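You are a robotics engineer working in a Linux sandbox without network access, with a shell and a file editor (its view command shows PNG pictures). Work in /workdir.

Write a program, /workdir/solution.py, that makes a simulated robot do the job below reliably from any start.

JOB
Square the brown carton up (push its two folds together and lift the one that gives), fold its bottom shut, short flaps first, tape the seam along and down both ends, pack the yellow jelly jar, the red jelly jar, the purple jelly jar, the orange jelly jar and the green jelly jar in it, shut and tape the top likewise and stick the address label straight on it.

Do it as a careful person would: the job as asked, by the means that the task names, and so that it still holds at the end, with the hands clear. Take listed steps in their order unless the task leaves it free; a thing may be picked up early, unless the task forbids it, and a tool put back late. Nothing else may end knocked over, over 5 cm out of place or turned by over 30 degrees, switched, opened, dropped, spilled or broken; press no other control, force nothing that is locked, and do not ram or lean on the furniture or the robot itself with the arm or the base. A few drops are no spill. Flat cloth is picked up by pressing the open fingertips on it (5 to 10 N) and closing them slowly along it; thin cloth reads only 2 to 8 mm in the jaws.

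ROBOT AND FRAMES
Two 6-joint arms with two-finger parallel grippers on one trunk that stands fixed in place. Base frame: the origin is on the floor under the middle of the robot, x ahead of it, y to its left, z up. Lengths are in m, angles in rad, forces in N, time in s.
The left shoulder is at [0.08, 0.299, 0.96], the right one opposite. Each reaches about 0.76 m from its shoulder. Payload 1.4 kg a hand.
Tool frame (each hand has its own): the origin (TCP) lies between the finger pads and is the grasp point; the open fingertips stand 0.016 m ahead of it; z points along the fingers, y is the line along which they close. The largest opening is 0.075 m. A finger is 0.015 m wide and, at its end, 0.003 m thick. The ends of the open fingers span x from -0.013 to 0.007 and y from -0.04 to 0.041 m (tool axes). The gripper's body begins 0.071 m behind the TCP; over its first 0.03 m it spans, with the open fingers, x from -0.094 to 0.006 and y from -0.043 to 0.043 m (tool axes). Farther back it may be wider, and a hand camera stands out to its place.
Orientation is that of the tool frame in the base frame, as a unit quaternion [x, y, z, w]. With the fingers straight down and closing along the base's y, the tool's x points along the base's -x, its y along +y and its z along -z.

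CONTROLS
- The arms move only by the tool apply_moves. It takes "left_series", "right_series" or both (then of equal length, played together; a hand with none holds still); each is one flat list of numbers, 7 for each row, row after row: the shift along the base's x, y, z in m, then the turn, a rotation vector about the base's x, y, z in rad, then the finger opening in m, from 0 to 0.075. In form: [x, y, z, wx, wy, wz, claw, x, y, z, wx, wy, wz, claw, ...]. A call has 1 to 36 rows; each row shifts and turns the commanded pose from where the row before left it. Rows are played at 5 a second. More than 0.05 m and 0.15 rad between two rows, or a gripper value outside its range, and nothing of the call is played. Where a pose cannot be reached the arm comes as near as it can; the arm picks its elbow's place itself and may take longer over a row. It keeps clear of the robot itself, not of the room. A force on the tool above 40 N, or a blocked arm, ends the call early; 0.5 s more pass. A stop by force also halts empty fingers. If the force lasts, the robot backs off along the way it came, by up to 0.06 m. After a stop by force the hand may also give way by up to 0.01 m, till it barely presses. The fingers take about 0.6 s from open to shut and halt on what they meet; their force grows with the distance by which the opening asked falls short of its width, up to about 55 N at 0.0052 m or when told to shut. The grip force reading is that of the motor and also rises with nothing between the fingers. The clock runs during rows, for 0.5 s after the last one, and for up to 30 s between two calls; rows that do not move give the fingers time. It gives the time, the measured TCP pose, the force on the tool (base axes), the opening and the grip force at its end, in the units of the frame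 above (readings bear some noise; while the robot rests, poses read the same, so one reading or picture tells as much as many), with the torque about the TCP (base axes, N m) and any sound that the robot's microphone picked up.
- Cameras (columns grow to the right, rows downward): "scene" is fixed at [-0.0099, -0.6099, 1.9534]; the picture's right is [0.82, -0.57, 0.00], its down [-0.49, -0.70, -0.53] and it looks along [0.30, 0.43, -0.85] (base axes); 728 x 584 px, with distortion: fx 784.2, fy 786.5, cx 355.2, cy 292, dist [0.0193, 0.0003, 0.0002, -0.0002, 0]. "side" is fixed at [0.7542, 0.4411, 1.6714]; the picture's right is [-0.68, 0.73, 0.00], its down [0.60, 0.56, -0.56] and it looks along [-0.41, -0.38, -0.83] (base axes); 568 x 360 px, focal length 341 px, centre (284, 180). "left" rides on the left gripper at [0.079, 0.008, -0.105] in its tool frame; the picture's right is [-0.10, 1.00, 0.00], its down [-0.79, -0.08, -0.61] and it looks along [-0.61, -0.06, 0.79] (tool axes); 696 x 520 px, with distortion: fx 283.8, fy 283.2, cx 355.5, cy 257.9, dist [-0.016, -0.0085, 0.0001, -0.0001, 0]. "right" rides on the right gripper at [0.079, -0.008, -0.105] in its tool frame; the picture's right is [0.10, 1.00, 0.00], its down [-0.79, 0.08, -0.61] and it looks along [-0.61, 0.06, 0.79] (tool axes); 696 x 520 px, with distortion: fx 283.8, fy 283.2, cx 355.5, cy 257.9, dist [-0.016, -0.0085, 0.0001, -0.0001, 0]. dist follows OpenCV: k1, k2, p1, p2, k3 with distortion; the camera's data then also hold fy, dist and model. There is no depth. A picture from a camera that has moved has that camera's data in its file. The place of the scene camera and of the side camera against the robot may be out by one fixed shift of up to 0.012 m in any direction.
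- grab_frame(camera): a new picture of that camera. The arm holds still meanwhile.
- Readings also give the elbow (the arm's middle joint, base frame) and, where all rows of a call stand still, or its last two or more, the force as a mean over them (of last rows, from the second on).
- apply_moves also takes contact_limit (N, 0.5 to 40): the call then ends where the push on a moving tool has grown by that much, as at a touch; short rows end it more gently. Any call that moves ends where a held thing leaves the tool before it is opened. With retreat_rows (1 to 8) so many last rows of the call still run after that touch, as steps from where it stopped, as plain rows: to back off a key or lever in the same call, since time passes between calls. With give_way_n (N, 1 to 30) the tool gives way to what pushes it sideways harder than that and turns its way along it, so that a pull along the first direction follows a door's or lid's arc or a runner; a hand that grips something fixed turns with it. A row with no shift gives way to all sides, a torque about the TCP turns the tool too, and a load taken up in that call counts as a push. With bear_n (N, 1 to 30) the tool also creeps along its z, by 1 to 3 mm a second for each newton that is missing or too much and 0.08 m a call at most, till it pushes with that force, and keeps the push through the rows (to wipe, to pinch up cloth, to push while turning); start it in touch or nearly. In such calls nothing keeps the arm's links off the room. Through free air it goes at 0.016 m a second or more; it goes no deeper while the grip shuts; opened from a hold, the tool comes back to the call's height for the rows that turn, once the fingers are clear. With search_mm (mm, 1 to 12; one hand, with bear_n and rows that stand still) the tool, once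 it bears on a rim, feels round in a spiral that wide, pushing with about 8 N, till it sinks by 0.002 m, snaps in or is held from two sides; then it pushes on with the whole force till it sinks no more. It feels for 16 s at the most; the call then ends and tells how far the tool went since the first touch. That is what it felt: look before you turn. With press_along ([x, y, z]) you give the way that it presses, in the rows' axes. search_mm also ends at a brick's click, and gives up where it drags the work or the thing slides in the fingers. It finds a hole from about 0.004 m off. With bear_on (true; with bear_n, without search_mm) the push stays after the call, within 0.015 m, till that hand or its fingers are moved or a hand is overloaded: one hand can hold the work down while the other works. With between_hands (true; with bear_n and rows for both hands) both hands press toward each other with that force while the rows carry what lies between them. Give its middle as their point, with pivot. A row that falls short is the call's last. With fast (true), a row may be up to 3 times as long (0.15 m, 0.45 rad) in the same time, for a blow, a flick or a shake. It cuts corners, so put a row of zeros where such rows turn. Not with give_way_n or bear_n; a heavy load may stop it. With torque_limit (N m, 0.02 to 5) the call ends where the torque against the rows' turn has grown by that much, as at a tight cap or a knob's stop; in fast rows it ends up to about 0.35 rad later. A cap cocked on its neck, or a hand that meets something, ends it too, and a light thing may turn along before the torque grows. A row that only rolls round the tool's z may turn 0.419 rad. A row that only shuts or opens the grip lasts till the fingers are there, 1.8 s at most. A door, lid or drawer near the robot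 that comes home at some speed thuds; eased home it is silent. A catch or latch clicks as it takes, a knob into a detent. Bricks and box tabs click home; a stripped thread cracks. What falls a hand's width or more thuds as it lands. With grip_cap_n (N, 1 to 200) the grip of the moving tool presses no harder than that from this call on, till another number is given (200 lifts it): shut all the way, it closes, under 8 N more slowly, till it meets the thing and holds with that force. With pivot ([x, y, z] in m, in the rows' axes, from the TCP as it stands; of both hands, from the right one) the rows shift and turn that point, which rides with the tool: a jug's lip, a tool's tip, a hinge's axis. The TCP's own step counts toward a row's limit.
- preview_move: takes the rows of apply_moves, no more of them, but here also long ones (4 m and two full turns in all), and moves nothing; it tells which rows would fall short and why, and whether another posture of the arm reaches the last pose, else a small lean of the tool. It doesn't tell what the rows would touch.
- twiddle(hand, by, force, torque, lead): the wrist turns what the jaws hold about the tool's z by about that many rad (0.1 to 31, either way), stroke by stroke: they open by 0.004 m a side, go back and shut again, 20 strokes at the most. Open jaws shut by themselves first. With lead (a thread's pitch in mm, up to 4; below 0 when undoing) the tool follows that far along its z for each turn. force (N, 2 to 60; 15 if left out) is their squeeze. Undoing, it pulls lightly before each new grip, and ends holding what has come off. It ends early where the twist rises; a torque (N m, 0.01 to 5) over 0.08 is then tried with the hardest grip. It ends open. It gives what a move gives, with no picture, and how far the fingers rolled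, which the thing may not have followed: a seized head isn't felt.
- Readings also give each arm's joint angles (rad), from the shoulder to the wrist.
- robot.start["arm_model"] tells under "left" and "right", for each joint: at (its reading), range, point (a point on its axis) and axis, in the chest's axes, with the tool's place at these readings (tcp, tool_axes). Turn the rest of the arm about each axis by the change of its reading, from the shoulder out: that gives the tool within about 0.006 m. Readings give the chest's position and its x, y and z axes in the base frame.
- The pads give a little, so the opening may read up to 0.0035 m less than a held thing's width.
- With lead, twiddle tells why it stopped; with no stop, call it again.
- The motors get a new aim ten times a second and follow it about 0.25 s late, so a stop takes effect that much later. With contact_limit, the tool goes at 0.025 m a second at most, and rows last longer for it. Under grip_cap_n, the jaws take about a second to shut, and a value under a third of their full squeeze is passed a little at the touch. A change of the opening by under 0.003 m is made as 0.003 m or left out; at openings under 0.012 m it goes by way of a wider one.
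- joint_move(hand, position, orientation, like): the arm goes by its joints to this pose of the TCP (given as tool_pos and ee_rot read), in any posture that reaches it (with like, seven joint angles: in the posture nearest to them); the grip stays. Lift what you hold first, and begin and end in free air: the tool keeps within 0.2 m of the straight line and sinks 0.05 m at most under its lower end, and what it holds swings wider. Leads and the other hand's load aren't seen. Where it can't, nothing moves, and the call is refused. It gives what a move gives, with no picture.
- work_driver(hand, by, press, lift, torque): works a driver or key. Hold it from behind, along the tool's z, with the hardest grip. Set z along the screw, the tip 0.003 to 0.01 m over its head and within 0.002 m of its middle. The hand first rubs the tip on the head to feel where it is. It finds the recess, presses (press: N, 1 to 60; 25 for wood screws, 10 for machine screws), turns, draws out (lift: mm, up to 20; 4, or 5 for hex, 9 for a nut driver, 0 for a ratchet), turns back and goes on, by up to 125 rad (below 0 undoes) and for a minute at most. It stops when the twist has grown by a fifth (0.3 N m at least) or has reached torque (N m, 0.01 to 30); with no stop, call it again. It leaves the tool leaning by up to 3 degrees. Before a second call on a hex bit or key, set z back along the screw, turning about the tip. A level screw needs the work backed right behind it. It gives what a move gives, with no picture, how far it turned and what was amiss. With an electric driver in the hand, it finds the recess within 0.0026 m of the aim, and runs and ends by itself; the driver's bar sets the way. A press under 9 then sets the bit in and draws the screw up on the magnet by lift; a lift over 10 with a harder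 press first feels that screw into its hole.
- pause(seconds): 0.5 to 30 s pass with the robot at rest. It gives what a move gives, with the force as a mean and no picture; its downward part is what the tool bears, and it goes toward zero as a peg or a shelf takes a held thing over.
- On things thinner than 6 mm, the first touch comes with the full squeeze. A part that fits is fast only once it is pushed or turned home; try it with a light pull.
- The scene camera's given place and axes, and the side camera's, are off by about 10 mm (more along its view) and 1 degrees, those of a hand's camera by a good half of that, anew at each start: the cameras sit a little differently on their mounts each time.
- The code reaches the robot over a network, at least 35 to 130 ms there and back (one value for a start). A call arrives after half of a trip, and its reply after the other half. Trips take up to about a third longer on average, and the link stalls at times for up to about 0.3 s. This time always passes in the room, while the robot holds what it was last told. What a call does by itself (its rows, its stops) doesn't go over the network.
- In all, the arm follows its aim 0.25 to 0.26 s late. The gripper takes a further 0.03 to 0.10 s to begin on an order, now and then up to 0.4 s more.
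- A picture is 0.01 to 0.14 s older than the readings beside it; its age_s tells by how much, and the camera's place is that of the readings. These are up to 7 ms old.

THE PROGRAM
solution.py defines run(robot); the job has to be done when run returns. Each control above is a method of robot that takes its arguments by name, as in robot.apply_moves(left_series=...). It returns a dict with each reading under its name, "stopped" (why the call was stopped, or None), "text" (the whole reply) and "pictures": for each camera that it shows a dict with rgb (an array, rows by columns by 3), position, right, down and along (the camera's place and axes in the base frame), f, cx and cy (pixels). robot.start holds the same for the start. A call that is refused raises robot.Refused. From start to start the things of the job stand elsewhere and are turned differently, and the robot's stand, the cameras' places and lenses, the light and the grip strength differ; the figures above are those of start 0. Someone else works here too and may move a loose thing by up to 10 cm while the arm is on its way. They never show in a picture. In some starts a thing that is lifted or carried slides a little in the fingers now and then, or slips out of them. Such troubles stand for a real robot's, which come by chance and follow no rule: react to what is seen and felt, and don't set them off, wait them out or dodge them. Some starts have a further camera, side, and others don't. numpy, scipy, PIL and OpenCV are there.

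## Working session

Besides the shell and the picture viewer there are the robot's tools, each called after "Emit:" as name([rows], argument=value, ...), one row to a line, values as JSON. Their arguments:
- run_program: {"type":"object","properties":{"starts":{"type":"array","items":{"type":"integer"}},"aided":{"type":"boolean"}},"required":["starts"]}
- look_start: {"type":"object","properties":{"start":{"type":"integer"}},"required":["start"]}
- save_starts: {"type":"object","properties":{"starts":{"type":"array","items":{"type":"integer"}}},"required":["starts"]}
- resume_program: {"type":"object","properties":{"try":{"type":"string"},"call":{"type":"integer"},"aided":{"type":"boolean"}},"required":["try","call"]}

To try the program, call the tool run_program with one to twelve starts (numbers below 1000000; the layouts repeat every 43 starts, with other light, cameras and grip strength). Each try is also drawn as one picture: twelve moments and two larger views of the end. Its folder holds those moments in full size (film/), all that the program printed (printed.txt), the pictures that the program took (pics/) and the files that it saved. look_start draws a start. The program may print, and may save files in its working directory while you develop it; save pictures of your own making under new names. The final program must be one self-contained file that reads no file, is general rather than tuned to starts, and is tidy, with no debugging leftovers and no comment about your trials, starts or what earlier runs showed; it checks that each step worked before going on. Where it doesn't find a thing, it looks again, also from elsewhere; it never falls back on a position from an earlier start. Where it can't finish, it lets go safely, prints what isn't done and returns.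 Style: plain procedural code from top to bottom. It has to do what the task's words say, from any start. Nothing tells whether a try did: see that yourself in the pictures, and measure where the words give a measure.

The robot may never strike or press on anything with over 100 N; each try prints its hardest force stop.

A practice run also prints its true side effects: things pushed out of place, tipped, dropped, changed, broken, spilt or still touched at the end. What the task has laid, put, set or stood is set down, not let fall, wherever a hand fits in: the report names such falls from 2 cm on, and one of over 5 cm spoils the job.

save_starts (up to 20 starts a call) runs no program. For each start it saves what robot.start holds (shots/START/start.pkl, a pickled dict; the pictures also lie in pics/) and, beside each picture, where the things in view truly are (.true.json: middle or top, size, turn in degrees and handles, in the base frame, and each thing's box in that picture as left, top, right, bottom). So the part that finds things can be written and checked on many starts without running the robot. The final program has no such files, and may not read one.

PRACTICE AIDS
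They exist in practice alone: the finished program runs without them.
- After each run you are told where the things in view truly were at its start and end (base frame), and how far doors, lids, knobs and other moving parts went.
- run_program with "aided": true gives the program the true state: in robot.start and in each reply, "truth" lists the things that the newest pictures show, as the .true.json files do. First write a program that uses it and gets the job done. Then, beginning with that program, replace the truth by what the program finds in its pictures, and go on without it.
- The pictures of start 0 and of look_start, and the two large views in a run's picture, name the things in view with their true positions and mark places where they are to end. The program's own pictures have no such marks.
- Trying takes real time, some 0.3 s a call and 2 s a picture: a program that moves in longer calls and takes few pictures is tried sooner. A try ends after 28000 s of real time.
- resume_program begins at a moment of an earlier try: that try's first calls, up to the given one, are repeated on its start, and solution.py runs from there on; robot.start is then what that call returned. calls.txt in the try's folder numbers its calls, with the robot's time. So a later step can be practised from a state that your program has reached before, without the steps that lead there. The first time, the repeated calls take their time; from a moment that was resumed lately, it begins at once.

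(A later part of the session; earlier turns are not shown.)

```bash
cd /workdir; ls runs; du -sh runs/*; grep -E "TROUBLE|FAIL" runs/133_*/log.txt | cut -c1-220
```

```text
004_start0
005_start0
006_start41
007_start41
008_start41
009_start17
010_start17
011_start17
012_start17
013_start17
014_start17
014_start41
015_start17
016_start17
017_start17
018_start17
019_start17
020_start17
021_start17
022_start17
023_start17
024_start17
025_start17
026_start17
027_start17
028_start17
029_start17
030_start17
031_start17
032_start17
033_start17
034_start17
035_start17
036_start17
037_start17
038_start17
039_start17
040_start17
041_start17
042_start17
043_start17
044_start17
045_start17
046_start17
047_start17
048_start17
049_start17
050_start17
051_start17
052_start17
053_start17
054_start17
055_start17
056_start17
057_start17
058_start17
059_start17
060_start17
061_start17
062_start17
063_start17
064_start17
065_start17
066_start17
067_start17
068_start17
069_start17
070_start17
071_start17
072_start17
073_start17
074_start17
075_start17
076_start17
077_start17
078_start17
079_start17
080_start17
081_start17
082_start17
083_start17
084_start17
085_start17
086_start17
087_start17
088_start17
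089_start17
090_start17
091_start17
092_start17
093_start17
094_start17
095_start17
096_start17
097_start17
098_start17
099_start17
100_start17
101_start17
102_start0
102_start1
102_start2
102_start21
102_start29
102_start9
103_start0
103_start17
103_start2
103_start9
104_start2
105_start0
105_start17
106_start0
106_start17
107_start0
107_start17
108_start0
109_start0
109_start17
110_start0
111_start0
112_start0
113_start0
114_start17
115_start17
116_start17
117_start17
118_start17
119_start17
120_start17
121_start17
122_start17
123_start0
123_start17
123_start5
124_start0
124_start1
124_start12
124_start19
124_start23
124_start29
124_start3
124_start35
124_start5
124_start8
125_start0
125_start1
125_start12
125_start19
125_start21
125_start29
125_start3
125_start35
125_start38
125_start5
125_start60
125_start8
126_start45
126_start47
126_start49
126_start50
126_start52
126_start53
126_start54
126_start56
126_start62
126_start66
126_start72
126_start77
127_start49
127_start53
127_start54
127_start56
127_start57
127_start58
127_start59
127_start61
127_start63
127_start65
127_start66
127_start67
129_start53
129_start56
129_start61
129_start65
129_start68
129_start69
129_start70
129_start71
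129_start73
129_start74
129_start75
129_start76
130_start53
130_start56
130_start61
130_start74
130_start75
130_start76
130_start79
130_start80
130_start82
130_start83
130_start84
130_start85
133_start105
133_start109
133_start115
133_start120
133_start121
133_start124
133_start126
133_start86
133_start87
133_start88
133_start89
133_start95
24K	runs/004_start0
20K	runs/005_start0
12K	runs/006_start41
16K	runs/007_start41
16K	runs/008_start41
16K	runs/009_start17
16K	runs/010_start17
16K	runs/011_start17
16K	runs/012_start17
16K	runs/013_start17
16K	runs/014_start17
16K	runs/014_start41
20K	runs/015_start17
16K	runs/016_start17
16K	runs/017_start17
16K	runs/018_start17
16K	runs/019_start17
16K	runs/020_start17
16K	runs/021_start17
16K	runs/022_start17
16K	runs/023_start17
16K	runs/024_start17
4.0K	runs/025_start17
16K	runs/026_start17
16K	runs/027_start17
16K	runs/028_start17
16K	runs/029_start17
16K	runs/030_start17
16K	runs/031_start17
16K	runs/032_start17
16K	runs/033_start17
16K	runs/034_start17
16K	runs/035_start17
16K	runs/036_start17
16K	runs/037_start17
16K	runs/038_start17
16K	runs/039_start17
16K	runs/040_start17
16K	runs/041_start17
16K	runs/042_start17
16K	runs/043_start17
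16K	runs/044_start17
16K	runs/045_start17
16K	runs/046_start17
16K	runs/047_start17
20K	runs/048_start17
16K	runs/049_start17
16K	runs/050_start17
16K	runs/051_start17
16K	runs/052_start17
16K	runs/053_start17
16K	runs/054_start17
16K	runs/055_start17
16K	runs/056_start17
16K	runs/057_start17
16K	runs/058_start17
16K	runs/059_start17
16K	runs/060_start17
16K	runs/061_start17
16K	runs/062_start17
16K	runs/063_start17
16K	runs/064_start17
16K	runs/065_start17
16K	runs/066_start17
16K	runs/067_start17
20K	runs/068_start17
16K	runs/069_start17
16K	runs/070_start17
16K	runs/071_start17
16K	runs/072_start17
16K	runs/073_start17
16K	runs/074_start17
16K	runs/075_start17
16K	runs/076_start17
16K	runs/077_start17
16K	runs/078_start17
16K	runs/079_start17
16K	runs/080_start17
16K	runs/081_start17
16K	runs/082_start17
16K	runs/083_start17
16K	runs/084_start17
16K	runs/085_start17
16K	runs/086_start17
16K	runs/087_start17
16K	runs/088_start17
16K	runs/089_start17
16K	runs/090_start17
20K	runs/091_start17
16K	runs/092_start17
16K	runs/093_start17
16K	runs/094_start17
16K	runs/095_start17
20K	runs/096_start17
20K	runs/097_start17
20K	runs/098_start17
20K	runs/099_start17
20K	runs/100_start17
20K	runs/101_start17
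16K	runs/102_start0
16K	runs/102_start1
16K	runs/102_start2
16K	runs/102_start21
16K	runs/102_start29
16K	runs/102_start9
16K	runs/103_start0
16K	runs/103_start17
16K	runs/103_start2
16K	runs/103_start9
16K	runs/104_start2
16K	runs/105_start0
16K	runs/105_start17
16K	runs/106_start0
16K	runs/106_start17
16K	runs/107_start0
16K	runs/107_start17
16K	runs/108_start0
16K	runs/109_start0
16K	runs/109_start17
16K	runs/110_start0
16K	runs/111_start0
16K	runs/112_start0
16K	runs/113_start0
20K	runs/114_start17
20K	runs/115_start17
20K	runs/116_start17
20K	runs/117_start17
24K	runs/118_start17
24K	runs/119_start17
32K	runs/120_start17
28K	runs/121_start17
28K	runs/122_start17
24K	runs/123_start0
32K	runs/123_start17
32K	runs/123_start5
14M	runs/124_start0
1.5M	runs/124_start1
1.1M	runs/124_start12
1.9M	runs/124_start19
13M	runs/124_start23
1.9M	runs/124_start29
9.3M	runs/124_start3
2.8M	runs/124_start35
12M	runs/124_start5
1.7M	runs/124_start8
4.0K	runs/125_start0
4.0K	runs/125_start1
4.0K	runs/125_start12
4.0K	runs/125_start19
4.0K	runs/125_start21
4.0K	runs/125_start29
4.0K	runs/125_start3
4.0K	runs/125_start35
4.0K	runs/125_start38
4.0K	runs/125_start5
4.0K	runs/125_start60
4.0K	runs/125_start8
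4.0K	runs/126_start45
4.0K	runs/126_start47
4.0K	runs/126_start49
4.0K	runs/126_start50
4.0K	runs/126_start52
4.0K	runs/126_start53
4.0K	runs/126_start54
4.0K	runs/126_start56
4.0K	runs/126_start62
4.0K	runs/126_start66
4.0K	runs/126_start72
4.0K	runs/126_start77
4.0K	runs/127_start49
4.0K	runs/127_start53
4.0K	runs/127_start54
4.0K	runs/127_start56
4.0K	runs/127_start57
4.0K	runs/127_start58
4.0K	runs/127_start59
4.0K	runs/127_start61
4.0K	runs/127_start63
4.0K	runs/127_start65
4.0K	runs/127_start66
4.0K	runs/127_start67
17M	runs/129_start53
22M	runs/129_start56
21M	runs/129_start61
26M	runs/129_start65
20M	runs/129_start68
20M	runs/129_start69
21M	runs/129_start70
23M	runs/129_start71
21M	runs/129_start73
25M	runs/129_start74
9.8M	runs/129_start75
23M	runs/129_start76
40M	runs/130_start53
62M	runs/130_start56
38M	runs/130_start61
39M	runs/130_start74
41M	runs/130_start75
44M	runs/130_start76
43M	runs/130_start79
44M	runs/130_start80
43M	runs/130_start82
57M	runs/130_start83
42M	runs/130_start84
43M	runs/130_start85
168M	runs/133_start105
199M	runs/133_start109
188M	runs/133_start115
142M	runs/133_start120
159M	runs/133_start121
156M	runs/133_start124
144M	runs/133_start126
125M	runs/133_start86
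184M	runs/133_start87
132M	runs/133_start88
138M	runs/133_start89
35M	runs/133_start95
runs/133_start109/log.txt:100: TROUBLE square carton: there is no room to open the carton open_carton:111 < open_up:143 < square_carton:73 < persist:61
runs/133_start109/log.txt:175: TROUBLE square carton: there is no room to open the carton open_carton:111 < open_up:143 < square_carton:73 < persist:61
runs/133_start115/log.txt:229: TROUBLE shut and tape: a flap did not fold fold:64 < fold_near_flap:258 < bend_long_flaps:268 < fold_shut:102 < shut_and_tape:113 < persist:61
runs/133_start115/log.txt:678: TROUBLE shut and tape: a flap did not fold fold:64 < fold_right_flap:173 < fold_short_flaps:88 < fold_shut:98 < shut_and_tape:113 < persist:61
runs/133_start115/log.txt:738: TROUBLE shut and tape: a flap did not fold fold:64 < fold_right_flap:173 < fold_short_flaps:88 < fold_shut:98 < shut_and_tape:113 < persist:61
runs/133_start115/log.txt:793: TROUBLE shut and tape: a flap did not fold fold:64 < fold_right_flap:173 < fold_short_flaps:88 < fold_shut:98 < shut_and_tape:113 < persist:61
runs/133_start115/log.txt:841: TROUBLE shut and tape: a flap did not fold fold:64 < fold_right_flap:173 < fold_short_flaps:88 < fold_shut:98 < shut_and_tape:113 < persist:61
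runs/133_start115/log.txt:889: TROUBLE shut and tape: a flap did not fold fold:64 < fold_right_flap:173 < fold_short_flaps:88 < fold_shut:98 < shut_and_tape:113 < persist:61
runs/133_start115/log.txt:938: TROUBLE shut and tape: a flap did not fold fold:64 < fold_right_flap:173 < fold_short_flaps:88 < fold_shut:98 < shut_and_tape:113 < persist:61
runs/133_start115/log.txt:996: TROUBLE shut and tape: a flap did not fold fold:64 < fold_right_flap:173 < fold_short_flaps:88 < fold_shut:98 < shut_and_tape:113 < persist:61
runs/133_start115/log.txt:FAIL Trouble('a step failed again and again') persist:65 < job:126 < run:5 < run:133
runs/133_start124/log.txt:387: TROUBLE pack jar: a move was stopped (stopped in row 5 (left hand): the held thing left the tool; the commanded pose is now the measured one) play:215 < play:61 < move_both:219 < move:227 <
runs/133_start124/log.txt:725: TROUBLE shut and tape: the tape was not laid in one piece tape_right_half:222 < shut_and_tape:114 < persist:61
runs/133_start87/log.txt:65: TROUBLE square carton: the left hand has no hold of the jar check_jar:31 < take_jar:47 < park_jar:108 < clear_the_way:125 < square_carton:72 < persist:61
runs/133_start87/log.txt:882: TROUBLE stick label: the label stayed on the feeder take_label:47 < stick_label:150 < persist:61
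runs/133_start87/log.txt:920: TROUBLE stick label: the label stayed on the feeder take_label:47 < stick_label:150 < persist:61
runs/133_start87/log.txt:958: TROUBLE stick label: the label stayed on the feeder take_label:47 < stick_label:150 < persist:61
runs/133_start87/log.txt:996: TROUBLE stick label: the label stayed on the feeder take_label:47 < stick_label:150 < persist:61
runs/133_start87/log.txt:1034: TROUBLE stick label: the label stayed on the feeder take_label:47 < stick_label:150 < persist:61
runs/133_start87/log.txt:1072: TROUBLE stick label: the label stayed on the feeder take_label:47 < stick_label:150 < persist:61
runs/133_start87/log.txt:1110: TROUBLE stick label: the label stayed on the feeder take_label:47 < stick_label:150 < persist:61
runs/133_start87/log.txt:FAIL Trouble('a step failed again and again') persist:65 < job:126 < run:5 < run:133
runs/133_start95/log.txt:44: TROUBLE square carton: the yellow jar cannot be gripped grip_on:38 < approach:65 < take_jar:41 < park_jar:108 < clear_the_way:125 < square_carton:72 < persist:61
runs/133_start95/log.txt:54: TROUBLE square carton: the yellow jar cannot be moved park_jar:105 < clear_the_way:125 < square_carton:72 < persist:61
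runs/133_start95/log.txt:64: TROUBLE square carton: the yellow jar cannot be moved park_jar:105 < clear_the_way:125 < square_carton:72 < persist:61
runs/133_start95/log.txt:74: TROUBLE square carton: the yellow jar cannot be moved park_jar:105 < clear_the_way:125 < square_carton:72 < persist:61
runs/133_start95/log.txt:84: TROUBLE square carton: the yellow jar cannot be moved park_jar:105 < clear_the_way:125 < square_carton:72 < persist:61
runs/133_start95/log.txt:94: TROUBLE square carton: the yellow jar cannot be moved park_jar:105 < clear_the_way:125 < square_carton:72 < persist:61
runs/133_start95/log.txt:104: TROUBLE square carton: the yellow jar cannot be moved park_jar:105 < clear_the_way:125 < square_carton:72 < persist:61
runs/133_start95/log.txt:FAIL Trouble('a step failed again and again') persist:65 < job:126 < run:5 < run:133
```

```bash
cd /workdir; cat src/a_base.py src/b_motion.py src/c_room.py
```

```text
from contextlib import suppress
from types import SimpleNamespace

import cv2
import numpy as np
from scipy import ndimage
from scipy.linalg import block_diag
from scipy.optimize import least_squares
from scipy.sparse import coo_matrix
from scipy.sparse.csgraph import connected_components
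from scipy.spatial.distance import cdist
from scipy.spatial.transform import Rotation

LEFT, RIGHT, SCENE = "left", "right", "scene"
HANDS = (LEFT, RIGHT)
SIDE, OTHER = {LEFT: 1.0, RIGHT: -1.0}, {LEFT: RIGHT, RIGHT: LEFT}
EX, EY, EZ = np.eye(3)
rad = np.radians


# ---------------------------------------------------------------- small geometry

def vec(*values):
    return np.array(values, float)


def unit(v):
    return np.asarray(v, float) / np.linalg.norm(v)


def turn(rotvec):
    return Rotation.from_rotvec(rotvec).as_matrix()


def rotvec(R):
    return Rotation.from_matrix(R).as_rotvec()


def rot_x(a):
    c, s = np.cos(a), np.sin(a)
    return np.array([[1, 0, 0], [0, c, -s], [0, s, c]])


def rot_y(a):
    c, s = np.cos(a), np.sin(a)
    return np.array([[c, 0, s], [0, 1, 0], [-s, 0, c]])


def rot_z(a):
    c, s = np.cos(a), np.sin(a)
    return np.array([[c, -s, 0], [s, c, 0], [0, 0, 1]])


def yaw_of(R):
    return np.degrees(np.arctan2(R[1, 0], R[0, 0]))


def tool_axes(z, x):
    """Tool orientation with the fingers along z and the camera's side toward x."""
    z = unit(z)
    x = unit(np.asarray(x, float) - z * np.dot(x, z))
    return np.column_stack([x, np.cross(z, x), z])


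def pointing(yaw=0.0, tilt=0.0, roll=0.0):
    """Fingers down, tilted outward along the heading yaw, then rolled (degrees)."""
    return rot_z(rad(yaw)) @ rot_y(-rad(tilt)) @ np.diag([-1.0, 1.0, -1.0]) @ rot_z(-rad(roll))


# ---------------------------------------------------------------- arm kinematics
# Joints: base yaw, shoulder, elbow, wrist pitch, wrist yaw, roll.

ARM_BASE = {LEFT: vec(0.06, 0.3, 0.96), RIGHT: vec(0.06, -0.3, 0.96)}
SHOULDER, UPPER_ARM, FOREARM, WRIST = 0.02, 0.264, vec(0.245, 0, 0.06), 0.074
WRIST_TO_TCP = vec(0.044, 0, 0.1663)
TOOL_AT_ZERO = rot_y(np.pi / 2)
JOINT_LOW = vec(-2.5, -1.536, 0.035, -1.536, -1.536, -2.059)
JOINT_HIGH = vec(2.5, 2.059, 3.054, 1.536, 1.536, 2.059)
BACKLASH = rad([0.135, 0, 0, 0, 0.03, 0.035])
STIFFNESS, LEVERS = vec(80, 80, 80, 10, 10, 10), vec(0.6, 0.6, 0.55, 0.26, 0.19, 0.08)
FLEX = rad([0.03, 0.03, 0.025, 0.25, 0.65, 0.3])
MOST_GIVE, STRETCHED = 0.095, 0.54
WIDE, TIP, NO_PUSH, NO_LOAD = 0.075, vec(0, 0, 0.016), np.zeros(6), (0.0, np.zeros(3))


def links(hand, q):
    """Shoulder, elbow and wrist with the axes of the links that follow them, then the tool's pose."""
    A = rot_z(q[0])
    shoulder, upper = ARM_BASE[hand] + A[:, 0] * SHOULDER, A @ rot_y(q[1])
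    elbow, fore = shoulder + upper[:, 2] * UPPER_ARM, upper @ rot_y(q[2] - np.pi / 2)
    wrist, last = elbow + fore @ FOREARM, fore @ rot_y(q[3])
    R = last @ rot_z(q[4]) @ rot_x(q[5]) @ TOOL_AT_ZERO
    return (shoulder, upper), (elbow, fore), (wrist, last), (wrist + last[:, 0] * WRIST + R @ WRIST_TO_TCP, R)


def forward(hand, q):
    return links(hand, q)[3]


def inverse(hand, p, R):
    """Joint angles for a pose, and by how much the arm could still stretch."""
    w = p - R @ WRIST_TO_TCP - ARM_BASE[hand]
    yaw = np.arctan2(w[1], w[0])
    M = rot_z(-yaw) @ R @ TOOL_AT_ZERO.T
    side = np.arcsin(np.clip(M[1, 0], -1, 1))
    pitch = (np.arctan2(-M[2, 0], M[0, 0]) + np.pi / 2) % (2 * np.pi) - np.pi / 2
    N = (rot_y(pitch) @ rot_z(side)).T @ M
    out = np.hypot(w[0], w[1]) - WRIST * np.cos(pitch) - SHOULDER
    up = w[2] + WRIST * np.sin(pitch)
    a, b, d = UPPER_ARM, np.linalg.norm(FOREARM), np.hypot(out, up)
    shoulder = np.pi / 2 - np.arctan2(up, out) - np.arccos(np.clip((a * a + d * d - b * b) / (2 * a * d), -1, 1))
    elbow = np.arccos(np.clip((d * d - a * a - b * b) / (2 * a * b), -1, 1)) + np.arctan2(FOREARM[2], FOREARM[0])
    q = vec(yaw, shoulder, elbow, pitch - shoulder - elbow + np.pi / 2, side, np.arctan2(N[2, 1], N[1, 1]))
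    return q, a + b - d


def joint_readings(hand, reply):
    j, s = reply[hand + "_joint angles"], SIDE[hand]
    return vec(-s * j[0], j[1], j[3], j[4], s * (j[5] - np.pi / 2), -s * j[6])


def sag(q):
    """How far the links hang behind their motors under the arm's own weight."""
    forearm = q[1] + q[2] - np.pi / 2
    pitch = forearm + q[3]
    on_yaw = -0.48 * np.sin(pitch) * np.sin(q[4])
    on_pitch = np.cos(pitch) * (1.14 + 0.48 * np.cos(q[4]))
    on_elbow = on_pitch + 20.3 * (rot_y(forearm) @ FOREARM)[0]
    on_shoulder = on_elbow + 8.5 * np.sin(q[1])
    return rad([0, 0.3 + 0.03 * on_shoulder, 0.15 + 0.025 * on_elbow, 0.25 * on_pitch + 0.15 * np.tanh(on_pitch / 0.03),
                0.65 * on_yaw + 0.06 * np.tanh(on_yaw / 0.03), 0])


# ---------------------------------------------------------------- cameras

def lens(picture):
    K = np.array([[picture["f"], 0, picture["cx"]], [0, picture.get("fy", picture["f"]), picture["cy"]], [0, 0, 1]])
    return K, np.array(picture.get("dist", np.zeros(5)), float)


def camera_axes(picture):
    return Rotation.from_matrix(np.column_stack([picture["right"], picture["down"], picture["along"]])).as_matrix()


def normalised(picture, pixels):
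    K, dist = lens(picture)
    xy = cv2.undistortPoints(np.asarray(pixels, float).reshape(-1, 1, 2), K, dist).reshape(-1, 2)
    return np.column_stack([xy, np.ones(len(xy))])


def features(picture):
    grey = cv2.createCLAHE(2.0, (6, 6)).apply(cv2.cvtColor(picture["rgb"], cv2.COLOR_RGB2GRAY))
    mask = np.full(grey.shape, 255, np.uint8)
    fingers = np.array([[-105, -55], [-55, -55], [-60, 100], [50, 100], [45, -55], [95, -55],
                        [235, 110], [205, 400], [-235, 400], [-255, 110]])
    cv2.fillPoly(mask, [(fingers * picture["f"] / 284 + [picture["cx"], picture["cy"]]).astype(np.int32)], 0)
    points, descriptors = cv2.SIFT_create(1800, contrastThreshold=0.02).detectAndCompute(grey, mask)
    if len(points) < 10:
        return np.zeros((0, 3)), np.zeros((0, 128), np.float32)
    return normalised(picture, [k.pt for k in points]), np.sqrt(descriptors / descriptors.sum(1, keepdims=True))


def matches(a, b):
    """Index pairs of the features that two pictures share and that fit one rigid motion."""
    if min(len(a[0]), len(b[0])) < 10:
        return []
    likeness = a[1] @ b[1].T
    rows, best = np.arange(len(likeness)), likeness.argmax(1)
    mutual = likeness.argmax(0)[best] == rows
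    first = likeness[rows, best].copy()
    likeness[rows, best] = 0
    keep = np.flatnonzero(mutual & (1 - first < 0.6 * (1 - likeness.max(1))))
    if len(keep) < 15:
        return []
    _, fits = cv2.findEssentialMat(a[0][keep, :2], b[0][best[keep], :2], np.eye(3), cv2.RANSAC, 0.999, 0.003, 400)
    if fits is None or fits.sum() < 12:
        return []
    return [(k, best[k]) for k in keep[fits[:, 0] > 0]]


def tracks(views):
    """For each feature seen in several views: its ray in each view, and which views show it."""
    found = [features(v) for v in views]
    first = np.cumsum([0] + [len(f[0]) for f in found])
    links = np.array([(first[i] + a, first[j] + b) for i in range(len(views)) for j in range(i)
                      for a, b in matches(found[i], found[j])], int).reshape(-1, 2)
    count, track = connected_components(coo_matrix((np.ones(len(links)), links.T), (first[-1], first[-1])), False)
    view = np.repeat(np.arange(len(views)), np.diff(first))
    rays, seen = np.ones((count, len(views), 3)), np.zeros((count, len(views)), int)
    rays[track, view] = np.vstack([f[0] for f in found])
    np.add.at(seen, (track, view), 1)
    keep = (seen.max(1) == 1) & (seen.sum(1) >= 2)
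    return rays[keep], seen[keep] > 0


def hand_camera_pose(view, errors):
    """True place and axes of a hand's camera, given that arm's twelve errors."""
    q = view["joints"]
    p, R = forward(view["hand"], q + sag(q) + view["slack"] + errors[:6])
    return p + R @ (view["mount"][0] + errors[6:9]), R @ turn(errors[9:12]) @ view["mount"][1]


def solve_errors(views):
    """Bundle adjustment: the joint offsets and camera mounts under which all shared features line up."""
    n = len(views)
    rays, seen = tracks(views)
    spread = np.r_[np.tile(np.r_[rad([2, 0.2, 0.2, 4, 4, 3]), [0.004] * 3, rad([0.5] * 3)], 2),
                   np.tile([0.0003] * 3 + [0.001] * 3, n)]

    def poses(x):
        out = [hand_camera_pose(v, x[:12] if v["hand"] == LEFT else x[12:24]) for v in views]
        own = x[24:].reshape(n, 6)
        return np.array([c for c, _ in out]) + own[:, :3], turn(own[:, 3:]) @ np.array([A for _, A in out])

    x = np.zeros(len(spread))
    for step, scale in enumerate(np.repeat([20, 8, 3, 1.5, 1.0, 0.7, 0.7], 4)):
        place, axes = poses(x)
        if step <= 16 and step % 4 == 0:
            d = np.einsum("nij,pnj->pni", axes, rays / np.linalg.norm(rays, axis=2, keepdims=True))
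            across = (np.eye(3) - d[..., None] * d[..., None, :]) * seen[..., None, None]
            points = np.linalg.solve(across.sum(1) + 1e-9 * np.eye(3), (across @ place[..., None]).sum(1))[..., 0]
        offset = points[:, None] - place
        local = np.einsum("nji,pnj->pni", axes, offset)
        depth = np.maximum(local[..., 2:], 0.05)
        miss = 284 * (local[..., :2] / depth - rays[..., :2])
        size = np.linalg.norm(miss, axis=2)
        ahead = ~(seen & (local[..., 2] < 0.08)).any(1, keepdims=True)
        w = seen * ahead / np.hypot(scale, size)
        by_point = 284 * (w[..., None] / depth)[..., None] * (
            axes.transpose(0, 2, 1)[:, :2] - (local[..., :2] / depth)[..., None] * axes[:, None, :, 2])
        by_pose = np.concatenate([-by_point, np.cross(by_point, offset[:, :, None])], 3)
        miss *= w[..., None]
        slack = np.linalg.inv(np.einsum("pnki,pnkj->pij", by_point, by_point) + 0.25 * np.eye(3))
        shared = np.einsum("pnki,pnkj->pnij", by_pose, by_point).reshape(len(rays), 6 * n, 3)
        pull = np.einsum("pnki,pnk->pi", by_point, miss)
        H = block_diag(*np.einsum("pnki,pnkj->nij", by_pose, by_pose)) - np.tensordot(shared @ slack, shared, ([0, 2], [0, 2]))
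        g = np.einsum("pnki,pnk->ni", by_pose, miss).ravel() - np.einsum("pai,pi->a", shared @ slack, pull)
        chain = np.eye(6 * n, len(x), 24)
        for k in range(24):
            p, A = poses(x + 1e-5 * (np.arange(len(x)) == k))
            chain[:, k] = np.column_stack([p - place, rotvec(A @ axes.transpose(0, 2, 1))]).ravel() / 1e-5
        H = chain.T @ H @ chain + np.diag(spread ** -2)
        dx = -np.linalg.solve(H, chain.T @ g + x / spread ** 2)
        x += dx
        points -= np.einsum("pij,pj->pi", slack, pull + np.einsum("pai,a->pi", shared, chain @ dx))
    return {LEFT: x[:12], RIGHT: x[12:24]}


# ---------------------------------------------------------------- moving the arms
# Poses are given as they truly are; the arm's errors are taken out on the way to the robot.

S = SimpleNamespace()


class Trouble(Exception):
    """A step did not work."""


def begin(robot):
    S.robot, S.reply, S.box, S.things = robot, robot.start, None, {}
    S.errors = {LEFT: np.zeros(12), RIGHT: np.zeros(12), SCENE: np.zeros(6)}
    S.joints = {h: joint_readings(h, S.reply) for h in HANDS}
    S.slack = {h: np.zeros(6) for h in HANDS}
    S.trim = {h: np.zeros(6) for h in HANDS}
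    S.load = {h: NO_LOAD for h in HANDS}
    S.held = {h: balls() for h in HANDS}
    S.grip = {h: None for h in HANDS}
    S.adrift, S.swaying, S.heard, S.taken_from = set(), False, "", {}
    S.packed, S.untaped, S.tape_holds = {h: [] for h in HANDS}, set(HANDS), False
    S.bent, S.straddle, S.label_on, S.gun_place, S.attempt = np.zeros(4), STRADDLE, False, None, 0
    S.aim = {h: (None, None, WIDE, NO_PUSH) for h in HANDS}
    S.command = {h: read_pose(h) for h in HANDS}
    S.aim = {h: (*where(h), min(opening(h), WIDE), NO_PUSH) for h in HANDS}


def call(name, **arguments):
    if name == "grab_frame" and S.swaying:
        call("pause", seconds=0.5)
    try:
        reply = getattr(S.robot, name)(**arguments)
    except S.robot.Refused as refusal:
        raise Trouble(f"the robot refused a call ({refusal})")
    S.swaying = name in ("apply_moves", "joint_move")
    S.heard += str(reply.get("heard", ""))
    S.reply = {**S.reply, **reply} if name == "grab_frame" else reply
    for h in HANDS:
        q = joint_readings(h, S.reply)
        S.slack[h] = np.clip(S.slack[h] - (q - S.joints[h]), -BACKLASH, BACKLASH)
        S.joints[h] = q
    return reply


def read_pose(hand):
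    return np.array(S.reply[hand + "_tool_pos"]), Rotation.from_quat(S.reply[hand + "_ee_rot"]).as_matrix()


def where(hand):
    q = S.joints[hand]
    return forward(hand, q + sag(q) + S.slack[hand] + S.errors[hand][:6] - FLEX * torques(hand, q, S.aim[hand][3]))


def opening(hand):
    return S.reply[hand + "_opening"]


def holds(hand, least, most):
    return least < opening(hand) < most and S.reply[hand + "_gripper_force"] > 10


def holds_flap(hand):
    return holds(hand, 0.001, 0.007)


def busy(hand):
    return S.grip[hand] or S.aim[hand][3].any() or holds_flap(hand)


def force(hand):
    return np.array(S.reply.get(hand + "_mean force", S.reply[hand + "_ft_force"]))


def motor_angles(hand, p, R):
    q, stretch = inverse(hand, p, R)
    return q - sag(q) - S.errors[hand][:6], stretch


def limits(hand, margin=0.0):
    """The motors' least and greatest angles; a joint that lies beyond its reading meets its stop early."""
    offset = 1.4 * S.errors[hand][:6]
    return JOINT_LOW + margin - np.minimum(offset, 0), JOINT_HIGH - margin - np.maximum(offset, 0)


def reserve(hand, p, R):
    """Least distance of any joint from its limit at this pose; below zero it is out of reach."""
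    (q, stretch), (low, high) = motor_angles(hand, p, R), limits(hand)
    return min((q - low).min(), (high - q).min(), 8 * stretch)


def reachable(hand, waypoint):
    """The waypoint, turned about the fingertips or the held thing as far as the joints' limits need it."""
    p, R, *rest = waypoint
    if reserve(hand, p, R) > 0.03:
        return waypoint
    spot = S.grip[hand].p if S.grip[hand] else TIP
    low, high = limits(hand, 0.04)
    low[2] = STRETCHED

    def reached(q):
        return forward(hand, q + sag(q) + S.errors[hand][:6])

    def shortfall(q):
        place, axes = reached(q)
        return np.r_[place - p + (axes - R) @ spot, 0.01 * rotvec(axes @ R.T)]

    best = least_squares(shortfall, np.clip(motor_angles(hand, p, R)[0], low, high), bounds=(low, high))
    if np.linalg.norm(best.fun) > 0.012:
        raise Trouble(f"a place is out of the {hand} arm's reach")
    return *reached(best.x), *rest


def jacobian(hand, q):
    """Motion of the fingertips and turn of the hand per joint."""
    p, R = forward(hand, q)
    moved = [forward(hand, q + 1e-5 * d) for d in np.eye(6)]
    return np.column_stack([np.r_[p1 - p + (R1 - R) @ TIP, rotvec(R1 @ R.T)] for p1, R1 in moved]) / 1e-5


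def torques(hand, q, push):
    """What the joints exert to push with the fingertips and to bear the hand's load."""
    weight, middle = S.load[hand]
    lever = forward(hand, q)[1] @ (middle - TIP)
    return jacobian(hand, q).T @ (push + weight * np.r_[EZ, np.cross(lever, EZ)])


def command_for(hand, p, R, push):
    """The pose to command so that the soft arm rests at p, R while it exerts push."""
    q = motor_angles(hand, p, R)[0]
    if push.any() or S.load[hand][0]:
        give = torques(hand, q, push) * (1 / STIFFNESS + FLEX)
        q = q + give / max(1, np.linalg.norm(jacobian(hand, q)[:3] @ give) / MOST_GIVE)
    return forward(hand, np.clip(q + S.trim[hand], JOINT_LOW, JOINT_HIGH))


def pose(hand, p=None, R=None, claw=None, push=None):
    """A waypoint; what is left out stays as the hand is aimed now."""
    if push is not None and len(push) == 3:
        push = np.r_[push, 0, 0, 0]
    return tuple(old if new is None else new for old, new in zip(S.aim[hand], (p, R, claw, push)))


def blend(a, b, share):
    return a[0] + share * (b[0] - a[0]), turn(share * rotvec(b[1] @ a[1].T)) @ a[1]


def between(a, b, share):
    return *blend(a, b, share), b[2], a[3] + share * (b[3] - a[3])


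def rows_along(paths, speed):
    """Rows for hands that pass their waypoints together, at speed m/s."""
    rows, last = {h: [] for h in paths}, {h: S.aim[h] for h in paths}
    for k in range(max(map(len, paths.values()))):
        goal = {h: reachable(h, path[min(k, len(path) - 1)]) for h, path in paths.items()}
        count = max(max(np.linalg.norm(goal[h][0] - last[h][0]) / (speed / 5), np.linalg.norm(goal[h][3] - last[h][3]) / 3,
                        np.linalg.norm(rotvec(goal[h][1] @ last[h][1].T)) / min(0.13, 0.05 + speed / 2)) for h in paths)
        count = max(1, int(np.ceil(count - 1e-6)))
        for h in paths:
            rows[h] += [between(last[h], goal[h], (i + 1) / count) for i in range(count)]
        last = goal
    return rows


def aim_here(hand):
    """Aims the hand where it is, and gives the command that keeps it there."""
    S.trim[hand], S.aim[hand] = np.zeros(6), (*where(hand), S.aim[hand][2], NO_PUSH)
    return command_for(hand, *S.aim[hand][:2], NO_PUSH)


def command_anew(hand, p, R):
    """In free air: makes this the robot's commanded pose, whatever that was; tells if it could."""
    with suppress(Trouble):
        call("joint_move", hand=hand, position=p.tolist(), orientation=Rotation.from_matrix(R).as_quat().tolist())
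        S.command[hand] = p, R
        return True
    return False


def only_sagged(stopped, last_row):
    """After a move the robot may take the sag under a carried thing for a blocked arm, and let it sink; then it is lifted again."""
    for hand in HANDS:
        if S.grip[hand] and f"row {last_row} ({hand} hand): the arm was blocked;" in stopped and off_aim(hand) < 0.08:
            note("sagged", hand, off_aim(hand))
            S.adrift.add(OTHER[hand])
            S.command[OTHER[hand]] = read_pose(OTHER[hand])
            return command_anew(hand, *S.command[hand])
    return False


def play(rows):
    for first in range(0, len(next(iter(rows.values()))), 36):
        series, commands = {}, {}
        for h in rows:
            commands[h], numbers = [S.command[h]], []
            for p, R, claw, push in rows[h][first:first + 36]:
                (p0, R0), (p1, R1) = commands[h][-1], command_for(h, p, R, push)
                share = 1 / max(1, np.linalg.norm(p1 - p0) / 0.049, np.linalg.norm(rotvec(R1 @ R0.T)) / 0.148)
                shift, spin = share * (p1 - p0), share * rotvec(R1 @ R0.T)
                commands[h].append((p0 + shift, turn(spin) @ R0))
                numbers += [*shift, *spin, np.clip(claw, 0, WIDE)]
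            series[h + "_series"] = [float(v) for v in numbers]
        stopped = call("apply_moves", **series)["stopped"]
        for h in rows:
            S.command[h], S.aim[h] = commands[h][-1], rows[h][:first + 36][-1]
            if any(key.startswith(h + " hand out of reach") for key in S.reply):
                S.adrift.add(h)
                stopped = stopped or (off_aim(h) > 0.025 and "out of reach")
        if stopped and not only_sagged(stopped, len(numbers) // 7):
            for h in HANDS:
                S.adrift.add(h)
                S.command[h] = aim_here(h)
            raise Trouble(f"a move was stopped ({stopped})")


def move_both(paths, speed=0.2):
    play(rows_along(paths, speed))


def together(*steps, speed):
    move_both({h: [step[h] for step in steps] for h in HANDS}, speed)


def move(hand, *path, speed=0.2):
    move_both({hand: path}, speed)


def push_with(hand, push):
    move(hand, pose(hand, push=push))


def shift(hand, by, claw=None, speed=0.2):
    move(hand, pose(hand, S.aim[hand][0] + by, claw=claw), speed=speed)


def miss(hand, in_depth=False):
    """By how much the fingertips and the hand's turn fall short of their aim; along its push only if in_depth."""
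    (p, R), (goal, axes, _, push) = where(hand), S.aim[hand]
    short = goal - p + (axes - R) @ TIP
    if push[:3].any() and not in_depth:
        short -= unit(push[:3]) * (short @ unit(push[:3]))
    return np.r_[short, rotvec(axes @ R.T)]


def off_aim(hand, in_depth=False):
    return np.linalg.norm(miss(hand, in_depth) * (1, 1, 1, 0.1, 0.1, 0.1))


def settle(*hands, within=0.0015, most=6, in_depth=False):
    """Nudges the motors, with up to most newtons, until friction and load no longer keep the hands off their aims."""
    for _ in range(5):
        off = [h for h in hands if off_aim(h, in_depth) > within]
        if not off:
            return
        for h in off:
            J = jacobian(h, S.joints[h])
            trim = S.trim[h] + 0.8 * np.linalg.solve(J.T @ J + 1e-5 * np.eye(6), J.T @ miss(h, in_depth))
            S.trim[h] = trim / max(1, np.max(abs(trim * STIFFNESS) / (most * LEVERS)))
        move_both({h: [S.aim[h]] * 2 for h in off})


def ease(*hands):
    """The hands stay, but push no more."""
    for hand in hands:
        S.trim[hand] = np.zeros(6)
    move_both({h: [pose(h, push=NO_PUSH)] * 2 for h in hands})


def look(camera, picture=None):
    """A picture with what is needed to place it."""
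    view = dict(picture or call("grab_frame", camera=camera)["pictures"][camera], hand=camera)
    view["smooth"] = cv2.GaussianBlur(view["rgb"].astype(np.float32), (0, 0), 0.7)
    view["arms"] = np.vstack([pose_balls(h, (*where(h), opening(h))) for h in HANDS if h != camera])
    if camera in HANDS:
        q = S.joints[camera]
        p, R = forward(camera, q)
        view.update(joints=q, slack=S.slack[camera] - FLEX * torques(camera, q, S.aim[camera][3]), claw=opening(camera),
                    mount=(R.T @ (view["position"] - p), R.T @ camera_axes(view)))
    return place_view(view)


def place_view(view):
    errors = S.errors[view["hand"]]
    if view["hand"] in HANDS:
        view["place"], view["axes"] = hand_camera_pose(view, errors)
    else:
        view["place"], view["axes"] = view["position"] + errors[:3], turn(errors[3:]) @ camera_axes(view)
    view["free"] = free_pixels(view)
    return view


# x, y, z of the left hand, its tilt outward, its lean and its roll; the right hand mirrors them.
SURVEY = [(0.29, 0.42, 1.00, -8, 0, -35), (0.29, 0.44, 0.95, 25, -15, 10), (0.43, 0.34, 1.04, 30, -15, -50),
          (0.35, 0.24, 0.95, 35, -35, -90), (0.39, 0.15, 0.97, 10, -30, -70), (0.47, 0.20, 1.02, 27, -5, 80),
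          (0.37, 0.27, 0.93, 25, -10, 70), (0.24, 0.23, 0.95, 50, 25, 80), (0.30, 0.22, 1.02, 5, 10, 0)]


def survey_pose(hand, x, y, z, tilt, lean, roll):
    s = SIDE[hand]
    R = rot_z(np.arctan2(s * (y - 0.3), x - 0.06)) @ rot_y(-rad(tilt)) @ rot_x(rad(s * lean)) @ pointing() @ rot_z(rad(s * roll))
    return vec(x, s * y, z), R, WIDE, NO_PUSH


def calibrate():
    """Looks over the table from many sides and learns the arms' errors from the pictures."""
    views = [look(h, S.robot.start["pictures"][h]) for h in HANDS]
    for entry in SURVEY:
        move_both({h: [survey_pose(h, *entry)] * 2 for h in HANDS})
        views += [look(h) for h in HANDS]
    S.errors.update(solve_errors(views))
    S.aim = {h: (*where(h), WIDE, NO_PUSH) for h in HANDS}
    return [place_view(v) for v in views]


# ---------------------------------------------------------------- keeping clear
# The arms are balls (x, y, z, radius); everything else is boxes (middle, axes, half sizes).

def balls(*rows):
    return np.array(rows, float).reshape(-1, 4)


UPPER_BALLS = balls(*[(0, 0, z, 0.045) for z in (0.09, 0.15, 0.21, 0.264)])
FORE_BALLS = balls(*[(x, 0, 0.06, 0.036) for x in (0.03, 0.08, 0.13, 0.18)])
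WRIST_BALLS = balls((0, 0.015, 0, 0.04), (0, -0.015, 0, 0.04), (0.03, 0, 0.06, 0.03), (WRIST, 0, 0.07, 0.04))
LINK_BALLS = len(UPPER_BALLS) + len(FORE_BALLS) + len(WRIST_BALLS)
PALM_BALLS = balls(*[(x, y, -0.058, 0.02) for x in (-0.01, -0.044, -0.078) for y in (-0.028, 0.028)],
                   *[(-0.044, 0, z, 0.036) for z in (-0.09, -0.125, -0.16, -0.185)],
                   (0.015, 0, -0.112, 0.012), (0.045, 0, -0.112, 0.012), (0.085, 0.01, -0.112, 0.024), (0.085, -0.01, -0.112, 0.024))
FINGER_BALLS = balls((0, 0.002, 0.011, 0.006), *[(x, 0.006, -0.004, 0.008) for x in (0.001, -0.014, -0.029)],
                     *[(x, 0.01, -0.022, 0.012) for x in (-0.003, -0.027, -0.05)],
                     *[(x, 0.015, -0.039, 0.016) for x in (-0.007, -0.04, -0.074)])
ROBOT_BOXES = [(vec(0, 0, 0.76), np.eye(3), vec(0.158, 0.41, 0.108)), (vec(-0.02, 0, 1.1), np.eye(3), vec(0.1, 0.12, 0.3))]


def placed(group, p, R):
    return np.column_stack([group[:, :3] @ R.T + p, group[:, 3]])


def arm_balls(hand, q, claw):
    finger = FINGER_BALLS + (0, claw / 2, 0, 0)
    tool = np.vstack([PALM_BALLS, finger, finger * (1, -1, 1, 1), S.held[hand]])
    return np.vstack([placed(g, *frame) for g, frame in zip((UPPER_BALLS, FORE_BALLS, WRIST_BALLS, tool), links(hand, q))])


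def pose_balls(hand, waypoint):
    return arm_balls(hand, inverse(hand, *waypoint[:2])[0], waypoint[2])


def gaps(group, boxes, others=balls()):
    """For each ball, its distance from the nearest box or other ball."""
    gap = np.full(group.shape[:-1], 1.0)
    for middle, axes, half in boxes:
        out = abs((group[..., :3] - middle) @ axes) - half
        gap = np.minimum(gap, np.linalg.norm(np.maximum(out, 0), axis=-1) + np.minimum(out.max(-1), 0))
    if len(others):
        apart = cdist(group[..., :3].reshape(-1, 3), others[:, :3]) - others[:, 3]
        gap = np.minimum(gap, apart.min(1).reshape(gap.shape))
    return gap - group[..., 3]


def slab(top, beyond=-1.0):
    return vec(beyond + 1, 0, top - 0.5), np.eye(3), vec(1, 2, 0.5)


def other_arm(hand):
    """Its links count as thicker than they are, as the robot keeps them well apart."""
    group = pose_balls(OTHER[hand], S.aim[OTHER[hand]])
    group[:LINK_BALLS, 3] += 0.025
    return group


def steps_between(corners, step):
    return np.vstack([np.linspace(a, b, 2 + int(abs(b - a).max() / step))[1:] for a, b in zip(corners, corners[1:])])


def route(hand, goal):
    """Joint angles of a short way to the goal on which every part of the arm keeps or gains room."""
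    def sweep(way):
        """The arm's balls along a way, and their room from the arm's own base and from each group of obstacles."""
        swept = np.array([arm_balls(hand, q, claw) for q in way])
        ahead = np.einsum("nbi,in->nb", swept[..., :2] - ARM_BASE[hand][:2], [np.cos(way[:, 0]), np.sin(way[:, 0])])
        from_base = np.where(np.arange(swept.shape[1]) < LINK_BALLS, 1, ahead - swept[..., 3] - 0.052)
        return swept[..., :3], np.array([from_base, *(gaps(swept, *group) for group in groups)])

    def cost(vias):
        corners = np.vstack([ends[0], vias, ends[1]])
        swept, room = sweep(steps_between(corners, 0.09))
        away = np.linalg.norm(swept[:, None] - at_ends, axis=3)
        need = np.minimum(0.03, (room_at_ends[:, None] - 0.006 + 0.15 * away).min(2))
        return np.maximum(need - room, 0).max((1, 2)).sum(), abs(np.diff(corners, axis=0)).max(1).sum()

    claw = max(goal[2], S.aim[hand][2])
    ends = np.array([inverse(hand, *w[:2])[0] for w in (S.aim[hand], goal)])
    groups = [([slab(S.table + CLUTTER, 0.26), slab(S.table + 0.3, BACK)], balls()), (ROBOT_BOXES, balls()),
              (carton_boxes(), balls()), ([], other_arm(hand))]
    at_ends, room_at_ends = sweep(ends)
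    low, high = limits(hand, 0.15) + S.errors[hand][:6]
    best = np.linspace(*ends, 4)[1:3]
    lack, length = cost(best)
    chance = np.random.default_rng(int(S.reply["time_s"]))
    for attempt in range(1500):
        if (attempt == 0 or attempt > 40) and lack < (0.001 if attempt < 500 else 0.008):
            break
        change = chance.normal(0, chance.choice([0.04, 0.12, 0.35]), (2, 6)) * chance.integers(0, 2, (2, 6))
        trial = np.clip(best + (change[0] if attempt % 3 == 0 else change), low, high)
        result = cost(trial)
        if 100 * result[0] + result[1] < 100 * lack + length:
            best, (lack, length) = trial, result
    if lack > 0.012:
        raise Trouble(f"no free way for the {hand} arm")
    return np.vstack([ends[0], best, ends[1]])


def travel(hand, goal, speed=0.25):
    """Takes the hand through free air to a pose."""
    if hand in S.adrift:
        S.adrift.discard(hand)
        command_anew(hand, *aim_here(hand))
    way = steps_between(route(hand, reachable(hand, goal)), 0.12)
    S.trim[hand] = np.zeros(6)
    claws = np.where(np.arange(len(way)) < len(way) // 2, max(goal[2], S.aim[hand][2]), goal[2])
    move(hand, *[(*forward(hand, q), claw, NO_PUSH) for q, claw in zip(way, claws)], speed=speed)
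```

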